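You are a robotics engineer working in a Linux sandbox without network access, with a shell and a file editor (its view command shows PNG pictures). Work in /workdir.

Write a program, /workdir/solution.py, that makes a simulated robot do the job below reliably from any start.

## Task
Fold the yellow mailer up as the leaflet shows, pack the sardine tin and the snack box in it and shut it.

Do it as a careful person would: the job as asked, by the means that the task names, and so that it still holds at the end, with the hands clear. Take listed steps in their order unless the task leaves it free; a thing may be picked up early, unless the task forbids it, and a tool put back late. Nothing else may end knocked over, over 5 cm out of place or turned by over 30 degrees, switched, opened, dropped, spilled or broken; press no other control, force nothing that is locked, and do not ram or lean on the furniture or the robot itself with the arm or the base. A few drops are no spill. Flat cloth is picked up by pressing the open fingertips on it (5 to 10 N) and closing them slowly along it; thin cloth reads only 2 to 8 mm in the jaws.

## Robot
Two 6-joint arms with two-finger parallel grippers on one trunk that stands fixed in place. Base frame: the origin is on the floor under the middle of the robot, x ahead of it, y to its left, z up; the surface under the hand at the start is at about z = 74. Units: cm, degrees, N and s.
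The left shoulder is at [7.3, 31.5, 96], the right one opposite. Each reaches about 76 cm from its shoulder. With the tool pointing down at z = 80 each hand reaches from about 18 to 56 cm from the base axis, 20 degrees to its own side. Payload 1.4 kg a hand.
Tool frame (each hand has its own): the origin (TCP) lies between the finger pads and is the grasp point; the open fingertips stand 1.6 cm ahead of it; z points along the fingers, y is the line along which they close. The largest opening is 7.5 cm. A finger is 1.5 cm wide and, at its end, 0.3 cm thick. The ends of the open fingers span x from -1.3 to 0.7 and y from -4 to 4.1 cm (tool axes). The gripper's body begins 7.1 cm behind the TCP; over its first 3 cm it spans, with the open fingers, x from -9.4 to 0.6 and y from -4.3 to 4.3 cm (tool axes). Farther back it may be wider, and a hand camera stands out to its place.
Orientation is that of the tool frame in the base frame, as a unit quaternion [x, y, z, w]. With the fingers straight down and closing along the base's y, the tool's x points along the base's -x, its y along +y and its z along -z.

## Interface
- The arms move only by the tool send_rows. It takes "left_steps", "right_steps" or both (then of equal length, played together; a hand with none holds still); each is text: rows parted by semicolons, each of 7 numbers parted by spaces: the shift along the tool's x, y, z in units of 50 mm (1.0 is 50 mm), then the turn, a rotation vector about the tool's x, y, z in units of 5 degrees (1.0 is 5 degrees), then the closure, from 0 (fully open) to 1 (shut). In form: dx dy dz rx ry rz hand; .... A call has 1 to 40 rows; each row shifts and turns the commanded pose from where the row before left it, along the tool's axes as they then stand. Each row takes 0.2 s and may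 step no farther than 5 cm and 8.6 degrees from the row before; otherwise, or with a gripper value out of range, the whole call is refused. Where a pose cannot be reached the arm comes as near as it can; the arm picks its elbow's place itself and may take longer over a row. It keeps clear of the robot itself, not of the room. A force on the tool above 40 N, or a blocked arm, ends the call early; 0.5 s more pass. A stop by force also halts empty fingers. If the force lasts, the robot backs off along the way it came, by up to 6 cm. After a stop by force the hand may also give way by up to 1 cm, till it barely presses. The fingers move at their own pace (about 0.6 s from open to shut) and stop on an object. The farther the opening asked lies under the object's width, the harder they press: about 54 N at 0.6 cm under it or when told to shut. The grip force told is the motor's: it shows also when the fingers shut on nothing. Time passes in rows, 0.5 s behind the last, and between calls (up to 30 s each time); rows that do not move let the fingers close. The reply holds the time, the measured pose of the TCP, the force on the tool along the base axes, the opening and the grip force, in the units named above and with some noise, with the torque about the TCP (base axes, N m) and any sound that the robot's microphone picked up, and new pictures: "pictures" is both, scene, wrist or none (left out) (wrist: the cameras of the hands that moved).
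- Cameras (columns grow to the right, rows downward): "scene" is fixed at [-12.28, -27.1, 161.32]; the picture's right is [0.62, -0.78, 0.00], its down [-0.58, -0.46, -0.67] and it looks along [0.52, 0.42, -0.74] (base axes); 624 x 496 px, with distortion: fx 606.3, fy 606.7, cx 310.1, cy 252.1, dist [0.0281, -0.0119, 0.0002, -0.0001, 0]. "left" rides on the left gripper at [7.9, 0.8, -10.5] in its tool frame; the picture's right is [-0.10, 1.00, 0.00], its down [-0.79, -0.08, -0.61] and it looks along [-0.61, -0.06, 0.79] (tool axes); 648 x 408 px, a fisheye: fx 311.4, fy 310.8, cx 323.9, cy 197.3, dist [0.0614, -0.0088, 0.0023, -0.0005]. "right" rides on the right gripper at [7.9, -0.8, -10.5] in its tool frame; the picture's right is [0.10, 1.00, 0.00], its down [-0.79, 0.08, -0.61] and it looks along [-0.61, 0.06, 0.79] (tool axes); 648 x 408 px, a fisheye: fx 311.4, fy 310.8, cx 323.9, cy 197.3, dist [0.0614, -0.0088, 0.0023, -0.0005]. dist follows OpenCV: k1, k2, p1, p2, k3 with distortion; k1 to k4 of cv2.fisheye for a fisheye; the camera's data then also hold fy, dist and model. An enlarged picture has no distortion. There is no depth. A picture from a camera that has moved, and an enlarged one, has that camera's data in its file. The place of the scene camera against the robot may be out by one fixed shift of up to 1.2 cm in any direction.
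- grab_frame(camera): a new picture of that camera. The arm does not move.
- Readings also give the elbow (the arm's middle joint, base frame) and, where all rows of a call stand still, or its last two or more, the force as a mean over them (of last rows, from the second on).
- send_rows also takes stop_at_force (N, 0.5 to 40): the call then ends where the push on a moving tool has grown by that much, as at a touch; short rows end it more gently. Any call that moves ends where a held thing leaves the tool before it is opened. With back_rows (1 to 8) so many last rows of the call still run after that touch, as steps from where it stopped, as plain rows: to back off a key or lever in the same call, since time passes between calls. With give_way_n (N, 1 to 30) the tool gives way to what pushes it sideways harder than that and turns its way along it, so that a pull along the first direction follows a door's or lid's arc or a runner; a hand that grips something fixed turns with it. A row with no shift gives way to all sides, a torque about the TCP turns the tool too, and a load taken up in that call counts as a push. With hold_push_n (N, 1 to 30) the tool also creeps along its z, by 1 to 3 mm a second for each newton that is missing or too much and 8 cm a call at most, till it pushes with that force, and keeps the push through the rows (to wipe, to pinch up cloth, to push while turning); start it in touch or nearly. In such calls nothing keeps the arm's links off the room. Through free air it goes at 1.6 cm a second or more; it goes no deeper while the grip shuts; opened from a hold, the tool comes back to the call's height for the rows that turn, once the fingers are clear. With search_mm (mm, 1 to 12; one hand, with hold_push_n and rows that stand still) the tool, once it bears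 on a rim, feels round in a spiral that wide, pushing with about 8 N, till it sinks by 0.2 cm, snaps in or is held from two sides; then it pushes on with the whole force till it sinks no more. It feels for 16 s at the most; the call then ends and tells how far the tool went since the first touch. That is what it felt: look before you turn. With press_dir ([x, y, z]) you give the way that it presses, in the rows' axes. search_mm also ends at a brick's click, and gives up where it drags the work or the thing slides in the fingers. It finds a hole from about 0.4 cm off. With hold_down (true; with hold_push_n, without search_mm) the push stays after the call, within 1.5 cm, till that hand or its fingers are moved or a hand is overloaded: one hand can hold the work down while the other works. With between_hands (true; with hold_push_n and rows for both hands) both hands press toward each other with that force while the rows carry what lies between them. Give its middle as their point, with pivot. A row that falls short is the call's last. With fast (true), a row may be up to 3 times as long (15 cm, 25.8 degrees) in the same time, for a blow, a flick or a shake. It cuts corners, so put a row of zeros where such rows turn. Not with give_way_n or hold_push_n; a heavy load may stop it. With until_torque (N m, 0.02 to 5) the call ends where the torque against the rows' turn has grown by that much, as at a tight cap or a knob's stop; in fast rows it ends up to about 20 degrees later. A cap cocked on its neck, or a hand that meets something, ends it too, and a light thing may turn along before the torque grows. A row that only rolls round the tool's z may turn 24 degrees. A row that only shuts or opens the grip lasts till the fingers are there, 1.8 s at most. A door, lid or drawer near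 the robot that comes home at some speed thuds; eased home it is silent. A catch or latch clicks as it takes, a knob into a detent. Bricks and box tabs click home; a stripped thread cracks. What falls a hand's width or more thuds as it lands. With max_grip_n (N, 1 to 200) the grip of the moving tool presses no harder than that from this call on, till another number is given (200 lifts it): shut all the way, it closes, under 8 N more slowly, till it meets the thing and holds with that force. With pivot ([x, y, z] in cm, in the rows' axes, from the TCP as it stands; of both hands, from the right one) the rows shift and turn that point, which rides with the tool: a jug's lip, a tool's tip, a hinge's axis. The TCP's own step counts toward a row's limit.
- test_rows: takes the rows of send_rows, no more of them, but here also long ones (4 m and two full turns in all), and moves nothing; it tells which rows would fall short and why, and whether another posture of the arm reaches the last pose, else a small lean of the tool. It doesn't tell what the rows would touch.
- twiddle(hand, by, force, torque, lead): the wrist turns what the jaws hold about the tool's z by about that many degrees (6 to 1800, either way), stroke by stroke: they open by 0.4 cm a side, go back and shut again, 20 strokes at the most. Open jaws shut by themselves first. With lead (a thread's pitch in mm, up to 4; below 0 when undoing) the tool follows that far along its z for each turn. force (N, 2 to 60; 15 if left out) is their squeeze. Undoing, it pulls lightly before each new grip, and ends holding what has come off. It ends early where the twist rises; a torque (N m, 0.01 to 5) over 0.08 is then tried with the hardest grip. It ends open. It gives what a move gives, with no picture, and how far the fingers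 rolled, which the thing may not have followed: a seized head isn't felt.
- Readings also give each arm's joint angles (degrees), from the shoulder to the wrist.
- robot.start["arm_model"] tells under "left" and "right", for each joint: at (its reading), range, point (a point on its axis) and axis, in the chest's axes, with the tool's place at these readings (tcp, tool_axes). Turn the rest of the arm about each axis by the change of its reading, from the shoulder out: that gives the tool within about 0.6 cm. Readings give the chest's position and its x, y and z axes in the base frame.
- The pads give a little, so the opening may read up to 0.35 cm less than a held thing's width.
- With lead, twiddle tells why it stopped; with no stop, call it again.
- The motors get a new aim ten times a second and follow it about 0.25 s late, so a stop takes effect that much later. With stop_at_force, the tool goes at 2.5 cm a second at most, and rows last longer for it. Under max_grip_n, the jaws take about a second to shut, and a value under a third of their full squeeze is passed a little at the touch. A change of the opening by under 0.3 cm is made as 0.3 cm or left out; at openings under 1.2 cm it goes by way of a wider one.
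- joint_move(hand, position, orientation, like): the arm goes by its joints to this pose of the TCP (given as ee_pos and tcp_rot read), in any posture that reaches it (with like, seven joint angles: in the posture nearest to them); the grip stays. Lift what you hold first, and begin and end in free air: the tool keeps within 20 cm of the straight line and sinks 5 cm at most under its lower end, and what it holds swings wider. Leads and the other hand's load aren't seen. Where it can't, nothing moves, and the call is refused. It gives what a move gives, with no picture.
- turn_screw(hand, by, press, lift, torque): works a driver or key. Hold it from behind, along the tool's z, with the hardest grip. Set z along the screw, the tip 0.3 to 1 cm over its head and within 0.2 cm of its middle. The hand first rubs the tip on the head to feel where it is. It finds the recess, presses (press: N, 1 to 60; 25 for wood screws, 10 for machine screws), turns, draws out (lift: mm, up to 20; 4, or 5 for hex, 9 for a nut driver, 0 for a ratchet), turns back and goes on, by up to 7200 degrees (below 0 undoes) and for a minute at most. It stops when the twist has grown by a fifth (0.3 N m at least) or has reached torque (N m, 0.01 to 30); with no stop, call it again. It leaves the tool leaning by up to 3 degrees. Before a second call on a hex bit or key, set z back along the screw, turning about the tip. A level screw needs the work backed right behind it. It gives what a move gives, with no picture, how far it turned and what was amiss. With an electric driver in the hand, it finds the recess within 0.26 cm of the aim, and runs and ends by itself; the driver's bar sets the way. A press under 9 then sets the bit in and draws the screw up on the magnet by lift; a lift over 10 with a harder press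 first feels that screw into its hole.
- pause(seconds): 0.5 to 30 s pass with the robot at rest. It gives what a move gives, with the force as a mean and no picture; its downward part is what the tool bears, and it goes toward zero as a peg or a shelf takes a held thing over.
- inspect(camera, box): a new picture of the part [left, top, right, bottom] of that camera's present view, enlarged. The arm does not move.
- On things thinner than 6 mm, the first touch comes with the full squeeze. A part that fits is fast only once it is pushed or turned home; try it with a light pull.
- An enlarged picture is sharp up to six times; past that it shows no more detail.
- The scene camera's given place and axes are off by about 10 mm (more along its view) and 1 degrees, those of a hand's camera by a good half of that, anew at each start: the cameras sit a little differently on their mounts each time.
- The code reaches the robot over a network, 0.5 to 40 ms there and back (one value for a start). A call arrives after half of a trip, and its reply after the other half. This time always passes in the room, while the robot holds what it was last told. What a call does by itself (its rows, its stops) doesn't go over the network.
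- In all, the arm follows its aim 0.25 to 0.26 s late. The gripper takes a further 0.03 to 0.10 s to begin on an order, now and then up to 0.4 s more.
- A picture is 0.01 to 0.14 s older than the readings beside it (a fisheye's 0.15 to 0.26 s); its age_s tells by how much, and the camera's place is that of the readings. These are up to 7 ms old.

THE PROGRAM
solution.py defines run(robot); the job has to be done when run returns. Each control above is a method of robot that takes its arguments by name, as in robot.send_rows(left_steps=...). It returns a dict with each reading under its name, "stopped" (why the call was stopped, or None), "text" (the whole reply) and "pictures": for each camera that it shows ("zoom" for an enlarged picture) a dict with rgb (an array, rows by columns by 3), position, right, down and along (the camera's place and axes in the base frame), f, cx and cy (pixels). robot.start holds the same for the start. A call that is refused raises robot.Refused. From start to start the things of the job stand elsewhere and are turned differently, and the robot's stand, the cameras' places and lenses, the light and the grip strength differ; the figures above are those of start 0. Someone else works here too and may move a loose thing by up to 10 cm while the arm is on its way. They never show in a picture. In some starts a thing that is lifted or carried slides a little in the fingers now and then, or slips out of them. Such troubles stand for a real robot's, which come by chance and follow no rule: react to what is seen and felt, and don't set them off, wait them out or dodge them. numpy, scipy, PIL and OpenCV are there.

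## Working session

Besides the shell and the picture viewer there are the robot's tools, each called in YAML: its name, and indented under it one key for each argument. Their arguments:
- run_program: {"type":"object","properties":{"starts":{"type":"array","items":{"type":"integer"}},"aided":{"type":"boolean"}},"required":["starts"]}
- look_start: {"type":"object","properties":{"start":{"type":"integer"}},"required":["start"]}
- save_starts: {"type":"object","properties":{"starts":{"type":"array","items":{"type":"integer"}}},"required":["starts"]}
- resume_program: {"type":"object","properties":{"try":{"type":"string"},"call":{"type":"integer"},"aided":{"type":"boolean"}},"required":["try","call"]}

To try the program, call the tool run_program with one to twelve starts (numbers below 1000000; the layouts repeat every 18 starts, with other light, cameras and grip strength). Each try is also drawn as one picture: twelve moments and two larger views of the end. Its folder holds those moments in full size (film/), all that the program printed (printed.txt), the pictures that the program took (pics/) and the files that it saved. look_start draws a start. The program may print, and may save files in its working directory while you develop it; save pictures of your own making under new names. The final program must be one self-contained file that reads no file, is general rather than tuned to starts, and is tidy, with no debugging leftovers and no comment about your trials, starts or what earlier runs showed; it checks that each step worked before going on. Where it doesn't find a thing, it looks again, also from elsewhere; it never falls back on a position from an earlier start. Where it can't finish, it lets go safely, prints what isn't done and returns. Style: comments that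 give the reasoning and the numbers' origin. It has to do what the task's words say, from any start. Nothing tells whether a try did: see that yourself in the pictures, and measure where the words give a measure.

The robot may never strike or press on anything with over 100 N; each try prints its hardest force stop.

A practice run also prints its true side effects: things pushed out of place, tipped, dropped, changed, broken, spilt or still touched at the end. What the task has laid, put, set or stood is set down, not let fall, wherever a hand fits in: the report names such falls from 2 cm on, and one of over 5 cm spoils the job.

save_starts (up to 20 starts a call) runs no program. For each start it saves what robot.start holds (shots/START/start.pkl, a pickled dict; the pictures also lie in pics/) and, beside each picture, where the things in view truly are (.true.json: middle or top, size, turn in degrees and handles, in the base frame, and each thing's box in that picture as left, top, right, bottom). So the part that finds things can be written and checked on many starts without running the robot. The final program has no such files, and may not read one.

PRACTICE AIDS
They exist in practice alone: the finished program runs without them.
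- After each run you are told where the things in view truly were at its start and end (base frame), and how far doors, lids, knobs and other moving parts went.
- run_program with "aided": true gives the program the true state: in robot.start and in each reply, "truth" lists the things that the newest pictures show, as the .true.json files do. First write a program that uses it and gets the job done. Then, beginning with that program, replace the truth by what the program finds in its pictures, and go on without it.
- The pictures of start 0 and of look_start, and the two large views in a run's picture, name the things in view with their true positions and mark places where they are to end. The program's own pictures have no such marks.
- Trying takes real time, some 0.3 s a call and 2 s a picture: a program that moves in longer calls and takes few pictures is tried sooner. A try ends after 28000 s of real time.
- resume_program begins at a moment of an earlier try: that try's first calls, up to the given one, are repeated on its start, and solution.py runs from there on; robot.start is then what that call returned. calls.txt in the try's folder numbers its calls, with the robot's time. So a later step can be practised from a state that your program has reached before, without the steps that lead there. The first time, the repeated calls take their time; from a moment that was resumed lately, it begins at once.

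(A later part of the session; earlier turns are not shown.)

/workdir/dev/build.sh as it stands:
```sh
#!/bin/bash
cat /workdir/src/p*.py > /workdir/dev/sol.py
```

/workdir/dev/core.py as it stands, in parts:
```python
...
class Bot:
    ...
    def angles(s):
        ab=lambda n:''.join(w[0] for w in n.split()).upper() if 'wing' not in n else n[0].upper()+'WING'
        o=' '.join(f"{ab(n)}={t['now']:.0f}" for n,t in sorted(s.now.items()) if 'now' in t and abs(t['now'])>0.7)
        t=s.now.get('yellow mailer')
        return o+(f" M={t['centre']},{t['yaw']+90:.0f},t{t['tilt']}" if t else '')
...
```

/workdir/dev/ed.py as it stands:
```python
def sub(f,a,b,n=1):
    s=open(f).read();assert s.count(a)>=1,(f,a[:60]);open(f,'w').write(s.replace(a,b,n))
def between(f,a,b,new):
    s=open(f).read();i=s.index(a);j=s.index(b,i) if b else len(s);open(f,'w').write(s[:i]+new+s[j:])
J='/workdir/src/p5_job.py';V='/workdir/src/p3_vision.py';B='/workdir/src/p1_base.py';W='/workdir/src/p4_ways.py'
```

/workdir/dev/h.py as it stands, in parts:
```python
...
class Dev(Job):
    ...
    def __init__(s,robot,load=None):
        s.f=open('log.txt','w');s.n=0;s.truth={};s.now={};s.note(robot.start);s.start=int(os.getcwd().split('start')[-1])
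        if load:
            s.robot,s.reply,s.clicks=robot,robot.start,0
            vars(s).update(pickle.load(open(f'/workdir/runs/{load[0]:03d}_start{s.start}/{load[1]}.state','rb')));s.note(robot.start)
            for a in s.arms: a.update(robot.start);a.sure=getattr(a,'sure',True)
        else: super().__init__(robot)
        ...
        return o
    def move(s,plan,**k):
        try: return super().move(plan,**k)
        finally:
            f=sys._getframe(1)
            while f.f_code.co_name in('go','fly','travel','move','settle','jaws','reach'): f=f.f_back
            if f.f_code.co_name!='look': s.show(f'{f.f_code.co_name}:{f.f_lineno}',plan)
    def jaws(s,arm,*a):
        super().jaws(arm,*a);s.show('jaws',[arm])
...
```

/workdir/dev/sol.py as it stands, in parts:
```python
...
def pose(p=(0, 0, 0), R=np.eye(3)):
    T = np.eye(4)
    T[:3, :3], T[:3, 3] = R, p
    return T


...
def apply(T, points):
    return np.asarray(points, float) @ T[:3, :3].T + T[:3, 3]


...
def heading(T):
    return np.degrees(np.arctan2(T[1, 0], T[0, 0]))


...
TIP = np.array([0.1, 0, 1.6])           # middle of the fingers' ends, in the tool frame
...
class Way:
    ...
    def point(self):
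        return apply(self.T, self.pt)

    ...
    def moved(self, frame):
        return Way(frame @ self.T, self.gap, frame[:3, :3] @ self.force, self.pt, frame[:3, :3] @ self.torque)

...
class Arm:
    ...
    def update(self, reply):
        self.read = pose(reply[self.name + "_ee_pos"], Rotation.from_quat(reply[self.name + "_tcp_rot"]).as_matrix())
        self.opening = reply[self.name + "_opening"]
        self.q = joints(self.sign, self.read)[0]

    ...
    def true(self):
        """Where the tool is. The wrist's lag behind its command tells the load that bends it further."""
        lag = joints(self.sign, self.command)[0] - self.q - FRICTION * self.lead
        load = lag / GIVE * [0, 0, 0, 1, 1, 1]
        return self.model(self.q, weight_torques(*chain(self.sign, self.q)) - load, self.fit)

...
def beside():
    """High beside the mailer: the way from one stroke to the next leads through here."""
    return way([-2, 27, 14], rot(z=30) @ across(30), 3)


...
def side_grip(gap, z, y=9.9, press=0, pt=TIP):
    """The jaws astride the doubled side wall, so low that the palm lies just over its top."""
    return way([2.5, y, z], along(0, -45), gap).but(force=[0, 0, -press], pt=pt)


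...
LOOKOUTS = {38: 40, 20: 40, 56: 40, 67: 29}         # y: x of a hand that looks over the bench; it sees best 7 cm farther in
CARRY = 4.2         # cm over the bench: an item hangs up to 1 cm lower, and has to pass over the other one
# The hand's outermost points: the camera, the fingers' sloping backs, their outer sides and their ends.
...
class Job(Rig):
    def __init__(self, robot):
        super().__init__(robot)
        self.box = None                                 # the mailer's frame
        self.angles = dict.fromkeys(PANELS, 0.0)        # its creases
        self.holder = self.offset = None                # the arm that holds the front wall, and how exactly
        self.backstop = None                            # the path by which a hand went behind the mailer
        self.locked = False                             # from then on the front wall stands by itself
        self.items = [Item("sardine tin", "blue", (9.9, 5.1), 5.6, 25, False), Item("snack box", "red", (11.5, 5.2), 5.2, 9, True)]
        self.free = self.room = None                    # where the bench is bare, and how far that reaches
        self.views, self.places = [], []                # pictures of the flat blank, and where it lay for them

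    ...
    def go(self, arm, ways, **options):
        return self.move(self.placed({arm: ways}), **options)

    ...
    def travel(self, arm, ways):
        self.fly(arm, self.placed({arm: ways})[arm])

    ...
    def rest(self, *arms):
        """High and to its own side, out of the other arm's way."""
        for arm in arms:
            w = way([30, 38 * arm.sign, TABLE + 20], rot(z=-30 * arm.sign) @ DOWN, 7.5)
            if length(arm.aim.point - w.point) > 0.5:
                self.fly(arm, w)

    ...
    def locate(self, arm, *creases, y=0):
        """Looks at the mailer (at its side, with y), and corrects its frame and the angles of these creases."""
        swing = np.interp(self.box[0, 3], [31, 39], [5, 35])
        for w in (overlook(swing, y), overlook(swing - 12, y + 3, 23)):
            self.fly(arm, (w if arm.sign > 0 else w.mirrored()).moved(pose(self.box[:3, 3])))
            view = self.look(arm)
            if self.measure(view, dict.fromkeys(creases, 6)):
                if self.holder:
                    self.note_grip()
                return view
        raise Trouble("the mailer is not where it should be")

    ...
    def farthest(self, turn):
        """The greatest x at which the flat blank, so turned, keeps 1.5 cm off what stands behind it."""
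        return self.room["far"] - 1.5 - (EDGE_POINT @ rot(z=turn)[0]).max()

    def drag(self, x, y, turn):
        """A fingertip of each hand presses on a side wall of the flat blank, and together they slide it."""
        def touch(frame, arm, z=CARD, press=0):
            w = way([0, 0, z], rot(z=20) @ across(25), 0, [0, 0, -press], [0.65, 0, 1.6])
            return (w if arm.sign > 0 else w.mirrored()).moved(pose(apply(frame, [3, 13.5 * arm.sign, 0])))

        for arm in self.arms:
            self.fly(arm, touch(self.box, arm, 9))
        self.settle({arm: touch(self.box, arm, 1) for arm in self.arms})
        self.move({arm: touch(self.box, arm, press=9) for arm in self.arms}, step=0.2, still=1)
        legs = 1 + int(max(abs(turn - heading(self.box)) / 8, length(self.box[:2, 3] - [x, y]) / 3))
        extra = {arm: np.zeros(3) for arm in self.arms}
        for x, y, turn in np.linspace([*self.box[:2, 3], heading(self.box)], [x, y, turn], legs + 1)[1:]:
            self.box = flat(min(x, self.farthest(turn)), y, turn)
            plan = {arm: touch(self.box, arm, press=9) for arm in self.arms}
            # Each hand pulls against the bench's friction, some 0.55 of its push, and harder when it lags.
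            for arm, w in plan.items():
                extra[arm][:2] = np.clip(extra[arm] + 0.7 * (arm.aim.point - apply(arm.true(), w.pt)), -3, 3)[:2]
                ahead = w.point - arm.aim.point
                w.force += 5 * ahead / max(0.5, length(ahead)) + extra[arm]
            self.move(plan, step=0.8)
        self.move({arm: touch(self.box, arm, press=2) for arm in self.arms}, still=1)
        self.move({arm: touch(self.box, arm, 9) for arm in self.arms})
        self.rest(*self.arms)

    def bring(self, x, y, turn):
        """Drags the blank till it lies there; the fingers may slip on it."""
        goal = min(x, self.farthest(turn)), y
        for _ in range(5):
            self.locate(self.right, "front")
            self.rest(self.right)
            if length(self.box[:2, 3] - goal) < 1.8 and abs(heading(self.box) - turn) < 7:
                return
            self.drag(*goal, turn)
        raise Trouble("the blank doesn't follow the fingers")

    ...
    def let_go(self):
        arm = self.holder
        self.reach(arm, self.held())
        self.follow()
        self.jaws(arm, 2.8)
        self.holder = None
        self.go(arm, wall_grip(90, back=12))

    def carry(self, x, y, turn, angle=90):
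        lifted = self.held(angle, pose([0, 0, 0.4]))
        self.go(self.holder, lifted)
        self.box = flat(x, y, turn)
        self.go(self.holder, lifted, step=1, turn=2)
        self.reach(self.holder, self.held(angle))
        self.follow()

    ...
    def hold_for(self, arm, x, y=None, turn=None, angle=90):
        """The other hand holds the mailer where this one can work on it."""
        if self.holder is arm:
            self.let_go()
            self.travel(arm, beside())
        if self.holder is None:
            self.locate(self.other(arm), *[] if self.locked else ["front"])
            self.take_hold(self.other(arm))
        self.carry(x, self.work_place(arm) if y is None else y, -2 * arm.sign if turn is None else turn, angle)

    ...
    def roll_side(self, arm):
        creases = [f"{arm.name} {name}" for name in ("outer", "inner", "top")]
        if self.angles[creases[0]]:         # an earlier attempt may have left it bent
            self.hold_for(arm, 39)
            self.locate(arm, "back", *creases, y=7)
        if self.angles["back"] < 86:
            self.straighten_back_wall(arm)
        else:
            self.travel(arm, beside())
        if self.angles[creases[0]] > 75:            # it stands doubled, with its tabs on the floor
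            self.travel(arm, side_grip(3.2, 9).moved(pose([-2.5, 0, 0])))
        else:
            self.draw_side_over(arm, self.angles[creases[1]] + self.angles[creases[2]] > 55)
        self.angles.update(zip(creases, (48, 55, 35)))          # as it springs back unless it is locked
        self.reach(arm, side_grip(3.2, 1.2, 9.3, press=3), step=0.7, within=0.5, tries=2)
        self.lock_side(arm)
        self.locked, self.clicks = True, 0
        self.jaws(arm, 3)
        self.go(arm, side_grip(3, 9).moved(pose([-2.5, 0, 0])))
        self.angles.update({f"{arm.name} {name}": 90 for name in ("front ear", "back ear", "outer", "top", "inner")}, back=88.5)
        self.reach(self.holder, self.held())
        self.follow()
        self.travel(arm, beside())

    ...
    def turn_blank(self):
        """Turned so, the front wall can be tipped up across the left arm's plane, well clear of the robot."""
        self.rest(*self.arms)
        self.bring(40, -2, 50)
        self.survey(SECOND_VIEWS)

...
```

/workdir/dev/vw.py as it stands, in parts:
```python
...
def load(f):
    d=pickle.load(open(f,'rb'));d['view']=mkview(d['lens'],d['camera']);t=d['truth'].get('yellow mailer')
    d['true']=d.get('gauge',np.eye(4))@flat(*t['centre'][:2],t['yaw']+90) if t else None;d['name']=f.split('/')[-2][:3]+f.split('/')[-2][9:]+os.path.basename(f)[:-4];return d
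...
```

```bash
cd /workdir; cat > /tmp/e.py <<'E'
from ed import *
sub('dev/h.py','''    def move(s,plan,**k):
        try: return super().move(plan,**k)''','''    def move(s,plan,*a,**k):
        try: return super().move(plan,*a,**k)''')
sub('dev/h.py',"            for a in s.arms: a.update(robot.start);","            if isinstance(s.locked,bool): s.locked=[s.right]*s.locked+[s.left]*(load[1]>10)\n            for a in s.arms: a.update(robot.start);")
sub(J,'''        self.locked = False                             # from then on the front wall stands by itself''','''        self.locked = []                                # the arms whose side walls are locked''')
sub(J,'''        if self.holder is arm:
            self.let_go()
            self.travel(arm, beside())
''','''        holder = self.holder
        # A hand that stays high above its aim stands on the wall: that has slid in the jaws.
        if holder is arm or holder and apply(holder.true(), TIP)[2] - holder.aim.point[2] > 0.9:
            self.let_go()
            self.travel(holder, beside())
''')
sub(J,'''        if self.holder:
            self.carry(min(38.5, self.farthest(-2)), -2, -2)
''','''        if self.holder or self.angles["back"] > 10:
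            self.hold_for(arm, min(38.5, self.farthest(-2)), -2, -2)
''')
sub(J,'''        creases = [f"{arm.name} {name}" for name in ("outer", "inner", "top")]
''','''        if arm in self.locked:
            return
        creases = [f"{arm.name} {name}" for name in ("outer", "inner", "top")]
''')
sub(J,'''        if self.angles[creases[0]]:         # an earlier attempt may have left it bent
''','''        if self.angles[creases[0]] or not self.holder:          # an earlier attempt may have left it bent
''')
sub(J,'''        self.locked, self.clicks = True, 0
        self.jaws(arm, 3)
        self.go(arm, side_grip(3, 9).moved(pose([-2.5, 0, 0])))
        self.angles.update({f"{arm.name} {name}": 90 for name in ("front ear", "back ear", "outer", "top", "inner")}, back=88.5)
''','''        self.locked, self.clicks = self.locked + [arm], 0
        self.angles.update({f"{arm.name} {name}": 90 for name in ("front ear", "back ear", "outer", "top", "inner")}, back=88.5)
        self.jaws(arm, 3)
        self.go(arm, side_grip(3, 9).moved(pose([-2.5, 0, 0])))
''')
sub(J,'''    def bring(self, x, y, turn):
        """Drags the blank till it lies there; the fingers may slip on it."""''','''    def bring(self, x, y, turn, within=1.8):
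        """Drags the blank till it lies there, within so many cm and four times as many degrees; the fingers may slip on it."""''')
sub(J,'''< 1.8 and abs(heading(self.box) - turn) < 7:''','''< within and abs(heading(self.box) - turn) < 4 * within:''')
sub(J,'''            self.locate(self.right, "front")
            self.rest(self.right)
            if self.angles["front"] > 52:''','''            self.bring(*SLANT, within=4 if self.angles["front"] < 40 else 8)
            if self.angles["front"] > 52:''')
sub(J,'''        """Turned so, the front wall can be tipped up across the left arm's plane, well clear of the robot."""
        self.rest(*self.arms)
        self.bring(40, -2, 50)''','''        self.rest(*self.arms)
        self.bring(*SLANT)''')
sub(J,'''CARRY = 4.2 ''','''SLANT = 40, -2, 50          # lying so, the blank's front wall can be tipped up across the left arm's plane, clear of the robot
CARRY = 4.2 ''')
E
PYTHONPATH=dev python3 /tmp/e.py; dev/py dev/dry.py 66 40 -40 | tail -2; for s in 50 53 47 36 40; do dev/lg 86 $s | awk '/SAVED 4/{f=1} /SAVED 5/{f=0} f' | grep -A1 'locate' | grep -o 'prior([^)]*)' | tr '\n' ' '; echo; done; dev/lg 86 40 | grep 'SAVED [56]'
```

```text
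('tuck_in:1439', 'l', -2) {'tuck': 1.5}
297.2 s
prior(0.0,0.0,-0) prior(0.3,0.2,0) prior(0.1,0.1,0) prior(0.1,0.1,0) 
prior(-0.0,0.0,-0) prior(0.2,0.2,-1) prior(0.2,0.2,-1) prior(0.0,0.1,-1) prior(-0.2,0.1,-1) prior(-0.2,0.3,-1) prior(0.6,0.2,-0) 
prior(0.0,0.0,-0) prior(0.0,0.2,0) prior(-0.3,0.3,-1) prior(0.2,0.2,-1) 
prior(0.0,-0.0,-0) prior(0.1,0.2,-1) prior(-0.3,0.2,-1) prior(0.2,0.2,-1) prior(0.6,0.3,-1) 
prior(0.0,0.0,-0) prior(0.2,0.1,-0) prior(0.3,0.1,0) prior(-0.0,0.2,0) prior(-0.2,0.2,-1) prior(0.7,0.1,-0) 
SAVED 5 260
SAVED 6 329
```

```bash
cd /workdir; dev/build.sh; cp dev/sol.py bak/sol087.py
```

```text
(no output)
```

run_program:
  starts: [40,57,52,42,43,45]
  aided: true

```text
start 40: the program ran to its end; ended at 1107 s after 756 calls; force stops 0; side effects: none; picture: runs/087_start40/film.png
truly, at the start (base frame, cm): yellow mailer middle [34.2, -0.4, 74.2], turned -88.0 degrees; sardine tin middle [45.8, 15.1, 75.3], turned -86.0 degrees; yellow mailer inside top [34.6, -0.3, 74.3], turned -88.0 degrees; snack box middle [53.3, -36.1, 75.0], turned -92.0 degrees; tomato paste can middle [45.2, 47.0, 78.3], turned -83.0 degrees; yellow mailer right outer wall middle [34.8, -13.8, 74.2], turned to 0.0 degrees (shut 90.0, open 0.0); yellow mailer right front ear middle [25.6, -13.5, 74.1], turned to 0.0 degrees (shut 90.0, open 0.0); saltine stack middle [45.2, 38.2, 78.3], turned -83.0 degrees; yellow mailer right wall top middle [34.9, -17.3, 74.2], turned to 0.0 degrees (shut 90.0, open 0.0); yellow mailer right inner wall middle [35.1, -20.8, 74.2], turned to 0.0 degrees (shut 90.0, open 0.0); yellow mailer front wall middle [24.9, -0.8, 74.2], turned to 0.0 degrees (shut 90.0, open 0.0); yellow mailer right back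 ear middle [43.9, -12.7, 74.2], turned to 0.0 degrees (shut 90.0, open 0.0); yellow mailer back wall middle [43.5, 0.0, 74.2], turned to -0.0 degrees (shut 90.0, open 0.0); saltine stack middle [54.0, 47.0, 78.3], turned -97.0 degrees; salsa jar middle [54.0, 38.2, 78.0], turned -97.0 degrees; yellow mailer left inner wall middle [33.3, 20.0, 74.2], turned to -0.0 degrees (shut 90.0, open 0.0)
truly, at the end (base frame, cm): saltine stack middle [45.2, 38.2, 78.3], turned -83.0 degrees; tomato paste can middle [45.2, 47.0, 78.3], turned -83.0 degrees; salsa jar middle [54.0, 38.2, 78.0], turned -97.0 degrees; saltine stack middle [54.0, 47.0, 78.3], turned -97.0 degrees; yellow mailer right wall top middle [37.6, -12.5, 80.5], turned to 89.8 degrees (shut 90.0, open 0.0); yellow mailer right outer wall middle [37.5, -12.8, 77.3], turned to 89.6 degrees (shut 90.0, open 0.0); yellow mailer right inner wall middle [37.6, -12.1, 77.4], turned to 89.5 degrees (shut 90.0, open 0.0); drying sachet pack middle [49.2, -61.0, 79.2], turned -83.0 degrees; yellow mailer left wall top middle [40.2, 7.4, 80.5], turned to 88.1 degrees (shut 90.0, open 0.0); yellow mailer left outer wall middle [40.2, 7.7, 77.3], turned to 89.6 degrees (shut 90.0, open 0.0); yellow mailer left inner wall middle [40.1, 7.1, 77.4], turned to 92.1 degrees (shut 90.0, open 0.0); yellow mailer left lid wing middle [40.1, 6.7, 77.9], turned to 88.2 degrees (shut 90.0, open 0.0); tomato paste can middle [62.8, 38.2, 78.3], turned -97.0 degrees; salsa jar middle [62.8, 47.0, 78.0], turned -83.0 degrees; bag clip pack middle [57.2, -58.5, 79.2], turned -86.0 degrees; storage caddy middle [51.2, 64.5, 77.0], turned -90.0 degrees
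truly, parts that move: yellow mailer right outer wall turns from 90 (shut) to 0 (open) degrees: 0 at the start, 0 to 90.4 on the way, 89.6 at the end; yellow mailer right front ear turns from 90 (shut) to 0 (open) degrees: 0 at the start, 0 to 160.9 on the way, 89.5 at the end; yellow mailer right wall top turns from 90 (shut) to 0 (open) degrees: 0 at the start, 0 to 90.2 on the way, 89.8 at the end; yellow mailer right inner wall turns from 90 (shut) to 0 (open) degrees: 0 at the start, 0 to 108.7 on the way, 89.5 at the end; yellow mailer front wall turns from 90 (shut) to 0 (open) degrees: 0 at the start, 0 to 114 on the way, 89.3 at the end; yellow mailer right back ear turns from 90 (shut) to 0 (open) degrees: 0 at the start, -13.5 to 157.7 on the way, 89.6 at the end; yellow mailer back wall turns from 90 (shut) to 0 (open) degrees: -0 at the start, -0.2 to 142.4 on the way, 90.9 at the end; yellow mailer left inner wall turns from 90 (shut) to 0 (open) degrees: -0 at the start, -0 to 108.7 on the way, 92.1 at the end
Trying to shut the lid: the lid doesn't go down.
Trying to shut the lid: the lid doesn't go down.
Trying to shut the lid: the lid doesn't go down.
Trying to shut the lid: the lid doesn't go down.

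start 57: the program ran to its end; ended at 1026 s after 693 calls; force stops 0; side effects: none; picture: runs/087_start57/film.png
truly, at the start (base frame, cm): yellow mailer middle [28.6, -4.1, 74.1], turned -79.0 degrees; sardine tin middle [58.8, 21.6, 75.0], turned 63.0 degrees; yellow mailer inside top [28.9, -4.1, 74.3], turned -79.0 degrees; snack box middle [46.9, -27.2, 75.0], turned 46.0 degrees; tomato paste can middle [45.2, 52.0, 78.3], turned -83.0 degrees; saltine stack middle [45.2, 43.2, 78.3], turned -83.0 degrees; yellow mailer right wall top middle [31.9, -20.8, 74.1], turned to 0.0 degrees (shut 90.0, open 0.0); yellow mailer right outer wall middle [31.2, -17.4, 74.1], turned to 0.0 degrees (shut 90.0, open 0.0); yellow mailer right inner wall middle [32.5, -24.2, 74.1], turned to 0.0 degrees (shut 90.0, open 0.0); yellow mailer right back ear middle [40.0, -14.8, 74.1], turned to 0.0 degrees (shut 90.0, open 0.0); saltine stack middle [54.0, 52.0, 78.3], turned -97.0 degrees; salsa jar middle [54.0, 43.2, 78.0], turned -97.0 degrees; yellow mailer right front ear middle [22.1, -18.4, 74.1], turned to -0.0 degrees (shut 90.0, open 0.0); yellow mailer right lid wing middle [49.0, -11.8, 74.1], turned to 0.0 degrees (shut 90.0, open 0.0); yellow mailer back wall middle [37.7, -2.3, 74.1], turned to -0.0 degrees (shut 90.0, open 0.0); yellow mailer front wall middle [19.5, -5.9, 74.1], turned to 0.0 degrees (shut 90.0, open 0.0)
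truly, at the end (base frame, cm): saltine stack middle [45.2, 43.2, 78.3], turned -83.0 degrees; tomato paste can middle [45.2, 52.0, 78.3], turned -83.0 degrees; salsa jar middle [54.0, 43.2, 78.0], turned -97.0 degrees; saltine stack middle [54.0, 52.0, 78.3], turned -97.0 degrees; yellow mailer right wall top middle [39.5, -13.3, 80.5], turned to 89.7 degrees (shut 90.0, open 0.0); drying sachet pack middle [49.2, -56.0, 79.2], turned -83.0 degrees; yellow mailer right outer wall middle [39.5, -13.6, 77.3], turned to 89.6 degrees (shut 90.0, open 0.0); yellow mailer right inner wall middle [39.6, -12.9, 77.4], turned to 89.7 degrees (shut 90.0, open 0.0); yellow mailer left wall top middle [42.3, 6.6, 80.5], turned to 89.4 degrees (shut 90.0, open 0.0); tomato paste can middle [62.8, 43.2, 78.3], turned -97.0 degrees; yellow mailer left outer wall middle [42.4, 6.9, 77.3], turned to 89.6 degrees (shut 90.0, open 0.0); bag clip pack middle [57.2, -53.5, 79.2], turned -86.0 degrees; yellow mailer left lid wing middle [42.2, 5.6, 77.9], turned to 94.1 degrees (shut 90.0, open 0.0); salsa jar middle [62.8, 52.0, 78.0], turned -83.0 degrees; yellow mailer lid middle [40.9, -3.4, 80.2], turned to 91.1 degrees (shut 90.0, open 0.0); yellow mailer front wall middle [34.8, -2.5, 77.3], turned to 89.3 degrees (shut 90.0, open 0.0)
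truly, parts that move: yellow mailer right wall top turns from 90 (shut) to 0 (open) degrees: 0 at the start, 0 to 90.2 on the way, 89.7 at the end; yellow mailer right outer wall turns from 90 (shut) to 0 (open) degrees: 0 at the start, 0 to 90.4 on the way, 89.6 at the end; yellow mailer right inner wall turns from 90 (shut) to 0 (open) degrees: 0 at the start, 0 to 111.7 on the way, 89.7 at the end; yellow mailer right back ear turns from 90 (shut) to 0 (open) degrees: 0 at the start, -13 to 152 on the way, 89.6 at the end; yellow mailer right front ear turns from 90 (shut) to 0 (open) degrees: -0 at the start, -0 to 164 on the way, 89.5 at the end; yellow mailer right lid wing turns from 90 (shut) to 0 (open) degrees: 0 at the start, 0 to 160.4 on the way, 94.4 at the end; yellow mailer back wall turns from 90 (shut) to 0 (open) degrees: -0 at the start, -0 to 142.1 on the way, 91.1 at the end; yellow mailer front wall turns from 90 (shut) to 0 (open) degrees: 0 at the start, 0 to 113.7 on the way, 89.3 at the end

start 52: the program ran to its end; ended at 962 s after 673 calls; force stops 1, the hardest at 40 N; side effects: none; picture: runs/087_start52/film.png
truly, at the start (base frame, cm): yellow mailer middle [31.9, 8.3, 74.1], turned -116.0 degrees; sardine tin middle [52.9, 29.9, 75.0], turned -66.0 degrees; yellow mailer inside top [32.3, 8.1, 74.3], turned -116.0 degrees; snack box middle [56.2, -22.5, 75.0], turned 56.0 degrees; drying sachet pack middle [49.2, -51.0, 79.2], turned -83.0 degrees; saltine stack middle [45.2, 48.2, 78.3], turned -83.0 degrees; tomato paste can middle [45.2, 57.0, 78.3], turned -83.0 degrees; bag clip pack middle [57.2, -48.5, 79.2], turned -86.0 degrees; crossbar middle [45.2, -70.0, 75.2], turned -90.0 degrees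; yellow mailer left front ear middle [29.2, 23.7, 74.1], turned to -0.0 degrees (shut 90.0, open 0.0); salsa jar middle [54.0, 48.2, 78.0], turned -97.0 degrees; saltine stack middle [54.0, 57.0, 78.3], turned -97.0 degrees; yellow mailer right inner wall middle [23.0, -10.1, 74.1], turned to 0.0 degrees (shut 90.0, open 0.0); yellow mailer left inner wall middle [40.8, 26.6, 74.1], turned to 0.0 degrees (shut 90.0, open 0.0); yellow mailer left wall top middle [39.3, 23.5, 74.1], turned to 0.0 degrees (shut 90.0, open 0.0); jar label pack middle [65.2, -51.0, 79.2], turned -96.0 degrees
truly, at the end (base frame, cm): saltine stack middle [45.2, 48.2, 78.3], turned -83.0 degrees; drying sachet pack middle [49.2, -51.0, 79.2], turned -83.0 degrees; tomato paste can middle [45.2, 57.0, 78.3], turned -83.0 degrees; yellow mailer right wall top middle [39.1, -11.5, 80.5], turned to 90.1 degrees (shut 90.0, open 0.0); salsa jar middle [54.0, 48.2, 78.0], turned -97.0 degrees; yellow mailer right outer wall middle [39.1, -11.8, 77.3], turned to 89.6 degrees (shut 90.0, open 0.0); yellow mailer right inner wall middle [39.1, -11.1, 77.3], turned to 89.2 degrees (shut 90.0, open 0.0); bag clip pack middle [57.2, -48.5, 79.2], turned -86.0 degrees; saltine stack middle [54.0, 57.0, 78.3], turned -97.0 degrees; yellow mailer left wall top middle [41.3, 8.4, 80.5], turned to 90.3 degrees (shut 90.0, open 0.0); yellow mailer left outer wall middle [41.4, 8.8, 77.3], turned to 89.6 degrees (shut 90.0, open 0.0); yellow mailer left inner wall middle [41.3, 8.1, 77.3], turned to 89.0 degrees (shut 90.0, open 0.0); yellow mailer left lid wing middle [41.3, 7.5, 77.9], turned to 92.8 degrees (shut 90.0, open 0.0); tomato paste can middle [62.8, 48.2, 78.3], turned -97.0 degrees; yellow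 mailer lid middle [40.3, -1.5, 80.2], turned to 91.2 degrees (shut 90.0, open 0.0); crossbar middle [45.2, -70.0, 75.2], turned -90.0 degrees
truly, parts that move: yellow mailer left front ear turns from 90 (shut) to 0 (open) degrees: -0 at the start, -0 to 157.2 on the way, 89.5 at the end; yellow mailer right inner wall turns from 90 (shut) to 0 (open) degrees: 0 at the start, 0 to 110.1 on the way, 89.2 at the end; yellow mailer left inner wall turns from 90 (shut) to 0 (open) degrees: 0 at the start, 0 to 109.7 on the way, 89 at the end; yellow mailer left wall top turns from 90 (shut) to 0 (open) degrees: 0 at the start, 0 to 99.6 on the way, 90.3 at the end; yellow mailer right lid wing turns from 90 (shut) to 0 (open) degrees: 0 at the start, 0 to 159.7 on the way, 92.4 at the end; yellow mailer right back ear turns from 90 (shut) to 0 (open) degrees: 0 at the start, -12.5 to 151.3 on the way, 89.6 at the end; yellow mailer right wall top turns from 90 (shut) to 0 (open) degrees: 0 at the start, 0 to 90.5 on the way, 90.1 at the end; yellow mailer right outer wall turns from 90 (shut) to 0 (open) degrees: 0 at the start, 0 to 90.4 on the way, 89.6 at the end

start 42: the program ran to its end; ended at 991 s after 702 calls; force stops 0; side effects: none; picture: runs/087_start42/film.png
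truly, at the start (base frame, cm): yellow mailer middle [41.9, 3.2, 74.1], turned -54.0 degrees; sardine tin middle [39.8, 31.7, 75.0], turned 64.0 degrees; yellow mailer inside top [42.2, 3.4, 74.3], turned -54.0 degrees; snack box middle [52.8, -30.7, 75.0], turned 51.0 degrees; yellow mailer left back ear middle [41.8, 18.9, 74.1], turned to 0.0 degrees (shut 90.0, open 0.0); yellow mailer left wall top middle [31.9, 16.9, 74.1], turned to 0.0 degrees (shut 90.0, open 0.0); yellow mailer left inner wall middle [29.9, 19.7, 74.1], turned to 0.0 degrees (shut 90.0, open 0.0); yellow mailer left outer wall middle [33.9, 14.1, 74.1], turned to 0.0 degrees (shut 90.0, open 0.0); yellow mailer left lid wing middle [50.1, 23.4, 74.1], turned to 0.0 degrees (shut 90.0, open 0.0); yellow mailer front wall middle [34.4, -2.3, 74.1], turned to 0.0 degrees (shut 90.0, open 0.0); yellow mailer right front ear middle [42.0, -12.5, 74.1], turned to -0.0 degrees (shut 90.0, open 0.0); yellow mailer left front ear middle [27.0, 8.1, 74.1], turned to -0.0 degrees (shut 90.0, open 0.0); yellow mailer back wall middle [49.4, 8.7, 74.1], turned to -0.0 degrees (shut 90.0, open 0.0); yellow mailer lid middle [56.8, 14.0, 74.1], turned to -0.0 degrees (shut 90.0, open 0.0); yellow mailer right outer wall middle [49.8, -7.7, 74.1], turned to 0.0 degrees (shut 90.0, open 0.0); saltine stack middle [50.2, 43.2, 78.3], turned -83.0 degrees
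truly, at the end (base frame, cm): saltine stack middle [50.2, 43.2, 78.3], turned -83.0 degrees; tomato paste can middle [50.2, 52.0, 78.3], turned -83.0 degrees; yellow mailer right wall top middle [37.9, -12.3, 80.5], turned to 90.3 degrees (shut 90.0, open 0.0); yellow mailer right outer wall middle [37.8, -12.7, 77.3], turned to 89.6 degrees (shut 90.0, open 0.0); yellow mailer right inner wall middle [37.9, -12.0, 77.3], turned to 89.1 degrees (shut 90.0, open 0.0); yellow mailer right lid wing middle [38.1, -11.4, 77.9], turned to 93.6 degrees (shut 90.0, open 0.0); salsa jar middle [59.0, 43.2, 78.0], turned -97.0 degrees; yellow mailer left wall top middle [40.4, 7.6, 80.5], turned to 90.2 degrees (shut 90.0, open 0.0); yellow mailer left outer wall middle [40.4, 7.9, 77.3], turned to 89.6 degrees (shut 90.0, open 0.0); drying sachet pack middle [54.2, -56.0, 79.2], turned -83.0 degrees; saltine stack middle [59.0, 52.0, 78.3], turned -97.0 degrees; yellow mailer left lid wing middle [40.3, 6.7, 77.9], turned to 91.0 degrees (shut 90.0, open 0.0); yellow mailer lid middle [39.2, -2.4, 80.2], turned to 91.4 degrees (shut 90.0, open 0.0); yellow mailer front wall middle [33.0, -1.6, 77.3], turned to 89.5 degrees (shut 90.0, open 0.0); yellow mailer tuck flap middle [33.3, -1.7, 77.2], turned to 88.2 degrees (shut 90.0, open 0.0); bag clip pack middle [62.2, -53.5, 79.2], turned -86.0 degrees
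truly, parts that move: yellow mailer left back ear turns from 90 (shut) to 0 (open) degrees: 0 at the start, -1.1 to 153.1 on the way, 89.5 at the end; yellow mailer left wall top turns from 90 (shut) to 0 (open) degrees: 0 at the start, 0 to 99.5 on the way, 90.2 at the end; yellow mailer left inner wall turns from 90 (shut) to 0 (open) degrees: 0 at the start, 0 to 109.6 on the way, 89.1 at the end; yellow mailer left outer wall turns from 90 (shut) to 0 (open) degrees: 0 at the start, 0 to 90.4 on the way, 89.6 at the end; yellow mailer left lid wing turns from 90 (shut) to 0 (open) degrees: 0 at the start, 0 to 156.9 on the way, 91 at the end; yellow mailer front wall turns from 90 (shut) to 0 (open) degrees: 0 at the start, 0 to 114.9 on the way, 89.5 at the end; yellow mailer right front ear turns from 90 (shut) to 0 (open) degrees: -0 at the start, -0 to 155.9 on the way, 89.5 at the end; yellow mailer left front ear turns from 90 (shut) to 0 (open) degrees: -0 at the start, -0 to 161.3 on the way, 89.5 at the end
Trying to fold in the right wing: the right wing crease is bent by only 75 degrees.

start 43: the program ran to its end; ended at 968 s after 674 calls; force stops 0; side effects: none; picture: runs/087_start43/film.png
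truly, at the start (base frame, cm): yellow mailer middle [40.8, -11.0, 74.1], turned -122.0 degrees; sardine tin middle [57.1, 37.5, 75.0], turned -31.0 degrees; yellow mailer inside top [41.2, -11.2, 74.3], turned -122.0 degrees; snack box middle [43.3, -29.8, 75.3], turned 29.0 degrees; saltine stack middle [45.2, 48.2, 78.3], turned -83.0 degrees; yellow mailer right front ear middle [26.3, -16.9, 74.2], turned to -0.0 degrees (shut 90.0, open 0.0); tomato paste can middle [45.2, 57.0, 78.3], turned -83.0 degrees; yellow mailer right outer wall middle [33.7, -22.4, 74.1], turned to -0.0 degrees (shut 90.0, open 0.0); yellow mailer right wall top middle [31.8, -25.4, 74.1], turned to 0.0 degrees (shut 90.0, open 0.0); yellow mailer right inner wall middle [30.0, -28.3, 74.1], turned to 0.0 degrees (shut 90.0, open 0.0); yellow mailer front wall middle [33.0, -6.1, 74.1], turned to 0.0 degrees (shut 90.0, open 0.0); yellow mailer right back ear middle [41.9, -26.7, 74.1], turned to -0.0 degrees (shut 90.0, open 0.0); salsa jar middle [54.0, 48.2, 78.0], turned -97.0 degrees; saltine stack middle [54.0, 57.0, 78.3], turned -97.0 degrees; yellow mailer back wall middle [48.7, -15.9, 74.1], turned to -0.0 degrees (shut 90.0, open 0.0); yellow mailer left front ear middle [39.8, 4.7, 74.1], turned to -0.0 degrees (shut 90.0, open 0.0)
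truly, at the end (base frame, cm): saltine stack middle [45.2, 48.2, 78.3], turned -83.0 degrees; drying sachet pack middle [49.2, -51.0, 79.2], turned -83.0 degrees; tomato paste can middle [45.2, 57.0, 78.3], turned -83.0 degrees; yellow mailer right wall top middle [40.1, -10.7, 80.5], turned to 88.8 degrees (shut 90.0, open 0.0); salsa jar middle [54.0, 48.2, 78.0], turned -97.0 degrees; yellow mailer right outer wall middle [40.1, -11.1, 77.3], turned to 89.6 degrees (shut 90.0, open 0.0); bag clip pack middle [57.2, -48.5, 79.2], turned -86.0 degrees; yellow mailer right inner wall middle [40.1, -10.4, 77.4], turned to 90.5 degrees (shut 90.0, open 0.0); yellow mailer left wall top middle [41.5, 9.2, 80.5], turned to 89.9 degrees (shut 90.0, open 0.0); saltine stack middle [54.0, 57.0, 78.3], turned -97.0 degrees; yellow mailer left outer wall middle [41.6, 9.6, 77.3], turned to 89.6 degrees (shut 90.0, open 0.0); yellow mailer left inner wall middle [41.5, 8.9, 77.4], turned to 89.4 degrees (shut 90.0, open 0.0); yellow mailer left lid wing middle [41.5, 8.2, 77.9], turned to 94.4 degrees (shut 90.0, open 0.0); tomato paste can middle [62.8, 48.2, 78.3], turned -97.0 degrees; jar label pack middle [65.2, -51.0, 79.2], turned -96.0 degrees; yellow mailer lid middle [40.9, -0.8, 80.2], turned to 91.2 degrees (shut 90.0, open 0.0)
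truly, parts that move: yellow mailer right front ear turns from 90 (shut) to 0 (open) degrees: -0 at the start, -0 to 160.6 on the way, 89.5 at the end; yellow mailer right outer wall turns from 90 (shut) to 0 (open) degrees: -0 at the start, -0 to 90.4 on the way, 89.6 at the end; yellow mailer right wall top turns from 90 (shut) to 0 (open) degrees: 0 at the start, 0 to 90.1 on the way, 88.8 at the end; yellow mailer right inner wall turns from 90 (shut) to 0 (open) degrees: 0 at the start, 0 to 111.8 on the way, 90.5 at the end; yellow mailer front wall turns from 90 (shut) to 0 (open) degrees: 0 at the start, 0 to 114.8 on the way, 89.4 at the end; yellow mailer right back ear turns from 90 (shut) to 0 (open) degrees: -0 at the start, -12.3 to 151.4 on the way, 89.5 at the end; yellow mailer back wall turns from 90 (shut) to 0 (open) degrees: -0 at the start, -0 to 141.8 on the way, 91 at the end; yellow mailer left front ear turns from 90 (shut) to 0 (open) degrees: -0 at the start, -0 to 162.3 on the way, 89.5 at the end

start 45: the program ran to its end; ended at 947 s after 667 calls; force stops 0; side effects: none; picture: runs/087_start45/film.png
truly, at the start (base frame, cm): yellow mailer middle [36.1, 10.3, 74.1], turned -102.0 degrees; sardine tin middle [41.4, 32.3, 75.3], turned -33.0 degrees; yellow mailer inside top [36.5, 10.2, 74.3], turned -102.0 degrees; snack box middle [48.3, -22.7, 75.0], turned -152.0 degrees; drying sachet pack middle [49.2, -46.0, 79.2], turned -83.0 degrees; yellow mailer left front ear middle [29.8, 24.7, 74.2], turned to -0.0 degrees (shut 90.0, open 0.0); bag clip pack middle [57.2, -43.5, 79.2], turned -86.0 degrees; yellow mailer left outer wall middle [38.9, 23.5, 74.2], turned to 0.0 degrees (shut 90.0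, open 0.0); yellow mailer left wall top middle [39.6, 26.9, 74.1], turned to -0.0 degrees (shut 90.0, open 0.0); yellow mailer left inner wall middle [40.3, 30.3, 74.1], turned to 0.0 degrees (shut 90.0, open 0.0); crossbar middle [45.2, -65.0, 75.2], turned -90.0 degrees; yellow mailer front wall middle [27.0, 12.2, 74.1], turned to 0.0 degrees (shut 90.0, open 0.0); yellow mailer left back ear middle [47.7, 20.9, 74.1], turned to 0.0 degrees (shut 90.0, open 0.0); jar label pack middle [65.2, -46.0, 79.2], turned -96.0 degrees; yellow mailer back wall middle [45.2, 8.4, 74.1], turned to 0.0 degrees (shut 90.0, open 0.0); stand foot middle [60.2, -65.0, 76.1], turned -90.0 degrees
truly, at the end (base frame, cm): drying sachet pack middle [49.2, -46.0, 79.2], turned -83.0 degrees; saltine stack middle [45.2, 53.2, 78.3], turned -83.0 degrees; yellow mailer right wall top middle [40.5, -11.3, 80.5], turned to 88.5 degrees (shut 90.0, open 0.0); bag clip pack middle [57.2, -43.5, 79.2], turned -86.0 degrees; tomato paste can middle [45.2, 62.0, 78.3], turned -83.0 degrees; salsa jar middle [54.0, 53.2, 78.0], turned -97.0 degrees; yellow mailer right outer wall middle [40.4, -11.6, 77.3], turned to 89.6 degrees (shut 90.0, open 0.0); yellow mailer right inner wall middle [40.5, -10.9, 77.4], turned to 90.8 degrees (shut 90.0, open 0.0); yellow mailer left wall top middle [42.3, 8.7, 80.5], turned to 90.2 degrees (shut 90.0, open 0.0); yellow mailer left outer wall middle [42.4, 9.0, 77.3], turned to 89.6 degrees (shut 90.0, open 0.0); crossbar middle [45.2, -65.0, 75.2], turned -90.0 degrees; saltine stack middle [54.0, 62.0, 78.3], turned -97.0 degrees; yellow mailer left lid wing middle [42.3, 7.8, 77.9], turned to 91.5 degrees (shut 90.0, open 0.0); jar label pack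 middle [65.2, -46.0, 79.2], turned -96.0 degrees; tomato paste can middle [62.8, 53.2, 78.3], turned -97.0 degrees; yellow mailer lid middle [41.5, -1.3, 80.2], turned to 91.3 degrees (shut 90.0, open 0.0)
truly, parts that move: yellow mailer left front ear turns from 90 (shut) to 0 (open) degrees: -0 at the start, -0 to 163.3 on the way, 89.5 at the end; yellow mailer left outer wall turns from 90 (shut) to 0 (open) degrees: 0 at the start, -1.3 to 90.4 on the way, 89.6 at the end; yellow mailer left wall top turns from 90 (shut) to 0 (open) degrees: -0 at the start, -0 to 98.6 on the way, 90.2 at the end; yellow mailer left inner wall turns from 90 (shut) to 0 (open) degrees: 0 at the start, 0 to 107 on the way, 89.2 at the end; yellow mailer front wall turns from 90 (shut) to 0 (open) degrees: 0 at the start, 0 to 112.2 on the way, 89.4 at the end; yellow mailer left back ear turns from 90 (shut) to 0 (open) degrees: 0 at the start, -1.3 to 151.9 on the way, 89.5 at the end; yellow mailer back wall turns from 90 (shut) to 0 (open) degrees: 0 at the start, 0 to 141.4 on the way, 90.9 at the end; yellow mailer right inner wall turns from 90 (shut) to 0 (open) degrees: 0 at the start, 0 to 109.9 on the way, 90.8 at the end
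```

```bash
cd /workdir; dev/sm 87 40 57 52 42 43 45 | grep -v 'SURVEY\|SHOWN\|ROOM' | cut -c1-140 | head -70
```

```text
== 40
  MEASURE err(-0.14,0.15,0.4) prior(-0.1,0.1,1) lid 0>1.8/-0.2 tuck 0>5.9/-0.6 158 0.7
  MEASURE err(-0.14,0.29,-0.1) prior(-0.3,0.4,-1) lid 86>79.8/76.7 tuck 90>86.3/99.7 174 0.8
TROUBLE shut the lid | the lid doesn't go down ['shut:1400']
  MEASURE err(-0.20,0.18,-0.6) prior(-0.1,0.3,-0) lid 80>80.4/77.5 tuck 86>85.8/99.3 195 0.77
  MEASURE err(-0.22,0.07,0.2) prior(-0.1,0.2,0) lid 80>80.5/77.5 tuck 86>85.5/99.4 168 0.76
TROUBLE shut the lid | the lid doesn't go down ['shut:1400']
  MEASURE err(-0.23,0.01,-0.4) prior(0.2,0.0,-1) lid 81>80.8/78.3 tuck 85>86.4/98.9 199 0.82
  MEASURE err(-0.24,0.10,0.2) prior(-0.1,0.0,1) lid 81>80.8/78.1 tuck 86>86.3/98.9 175 0.81
TROUBLE shut the lid | the lid doesn't go down ['shut:1400']
  MEASURE err(-0.14,0.06,0.3) prior(-0.2,0.1,0) lid 81>81.2/78.6 tuck 86>85.1/98.7 203 0.78
  MEASURE err(-0.33,0.08,-0.3) prior(-0.0,0.1,0) lid 81>81.2/78.5 tuck 85>86.5/98.7 160 0.77
TROUBLE shut the lid | the lid doesn't go down ['shut:1400']
  MEASURE err(-0.23,0.07,0.0) prior(-0.3,0.1,-0) lid 81>81.5/78.9 tuck 87>85.4/98.5 201 0.78
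  MEASURE err(-0.24,-0.01,-0.7) prior(-0.0,-0.0,0) lid 81>81.4/78.8 tuck 85>85.3/98.5 171 0.75
DONE
END rW95 t 1107
== 57
  MEASURE err(-0.08,0.24,-0.4) prior(-0.1,0.2,0) lid 0>1.0/-0.3 tuck 0>5.8/-0.4 134 0.62
DONE
END lW94 rW94 t 1026
== 52
  JOINT 387 left 588.7 [ 0.11 -0.01  0.03]
  MEASURE err(-0.19,-0.04,-0.3) prior(0.1,0.1,1) lid 0>0.6/-0.2 tuck 0>5.2/-0.1 163 0.72
  JOINT 655 left 938.0 [0.02 0.01 0.23]
  JOINT 664 right 948.3 [ 0.08 -0.09  0.13]
DONE
END lW93 t 962
== 42
TROUBLE fold in the right wing | the right wing crease is bent by only 75 degrees ['fold_wing:1337', 'require:1034']
DONE
END rW94 t 991
== 43
  MEASURE err(-0.68,0.32,-0.4) prior(3.1,0.4,30) front -0>-0.6/0.0 167 0.98
  MEASURE err(-0.51,0.64,0.4) prior(0.7,0.7,9) front -1>-1.3/0.0 171 0.96
  MEASURE err(-0.38,0.67,-0.0) prior(-0.5,1.4,1) front -1>-2.2/0.0 179 0.98
DONE
END lW94 rW94 t 968
== 45
  MEASURE err(-0.36,0.01,0.4) prior(-0.0,0.0,1) lid 0>0.8/-0.3 tuck 0>5.1/-0.0 139 0.7
DONE
END  t 947
```

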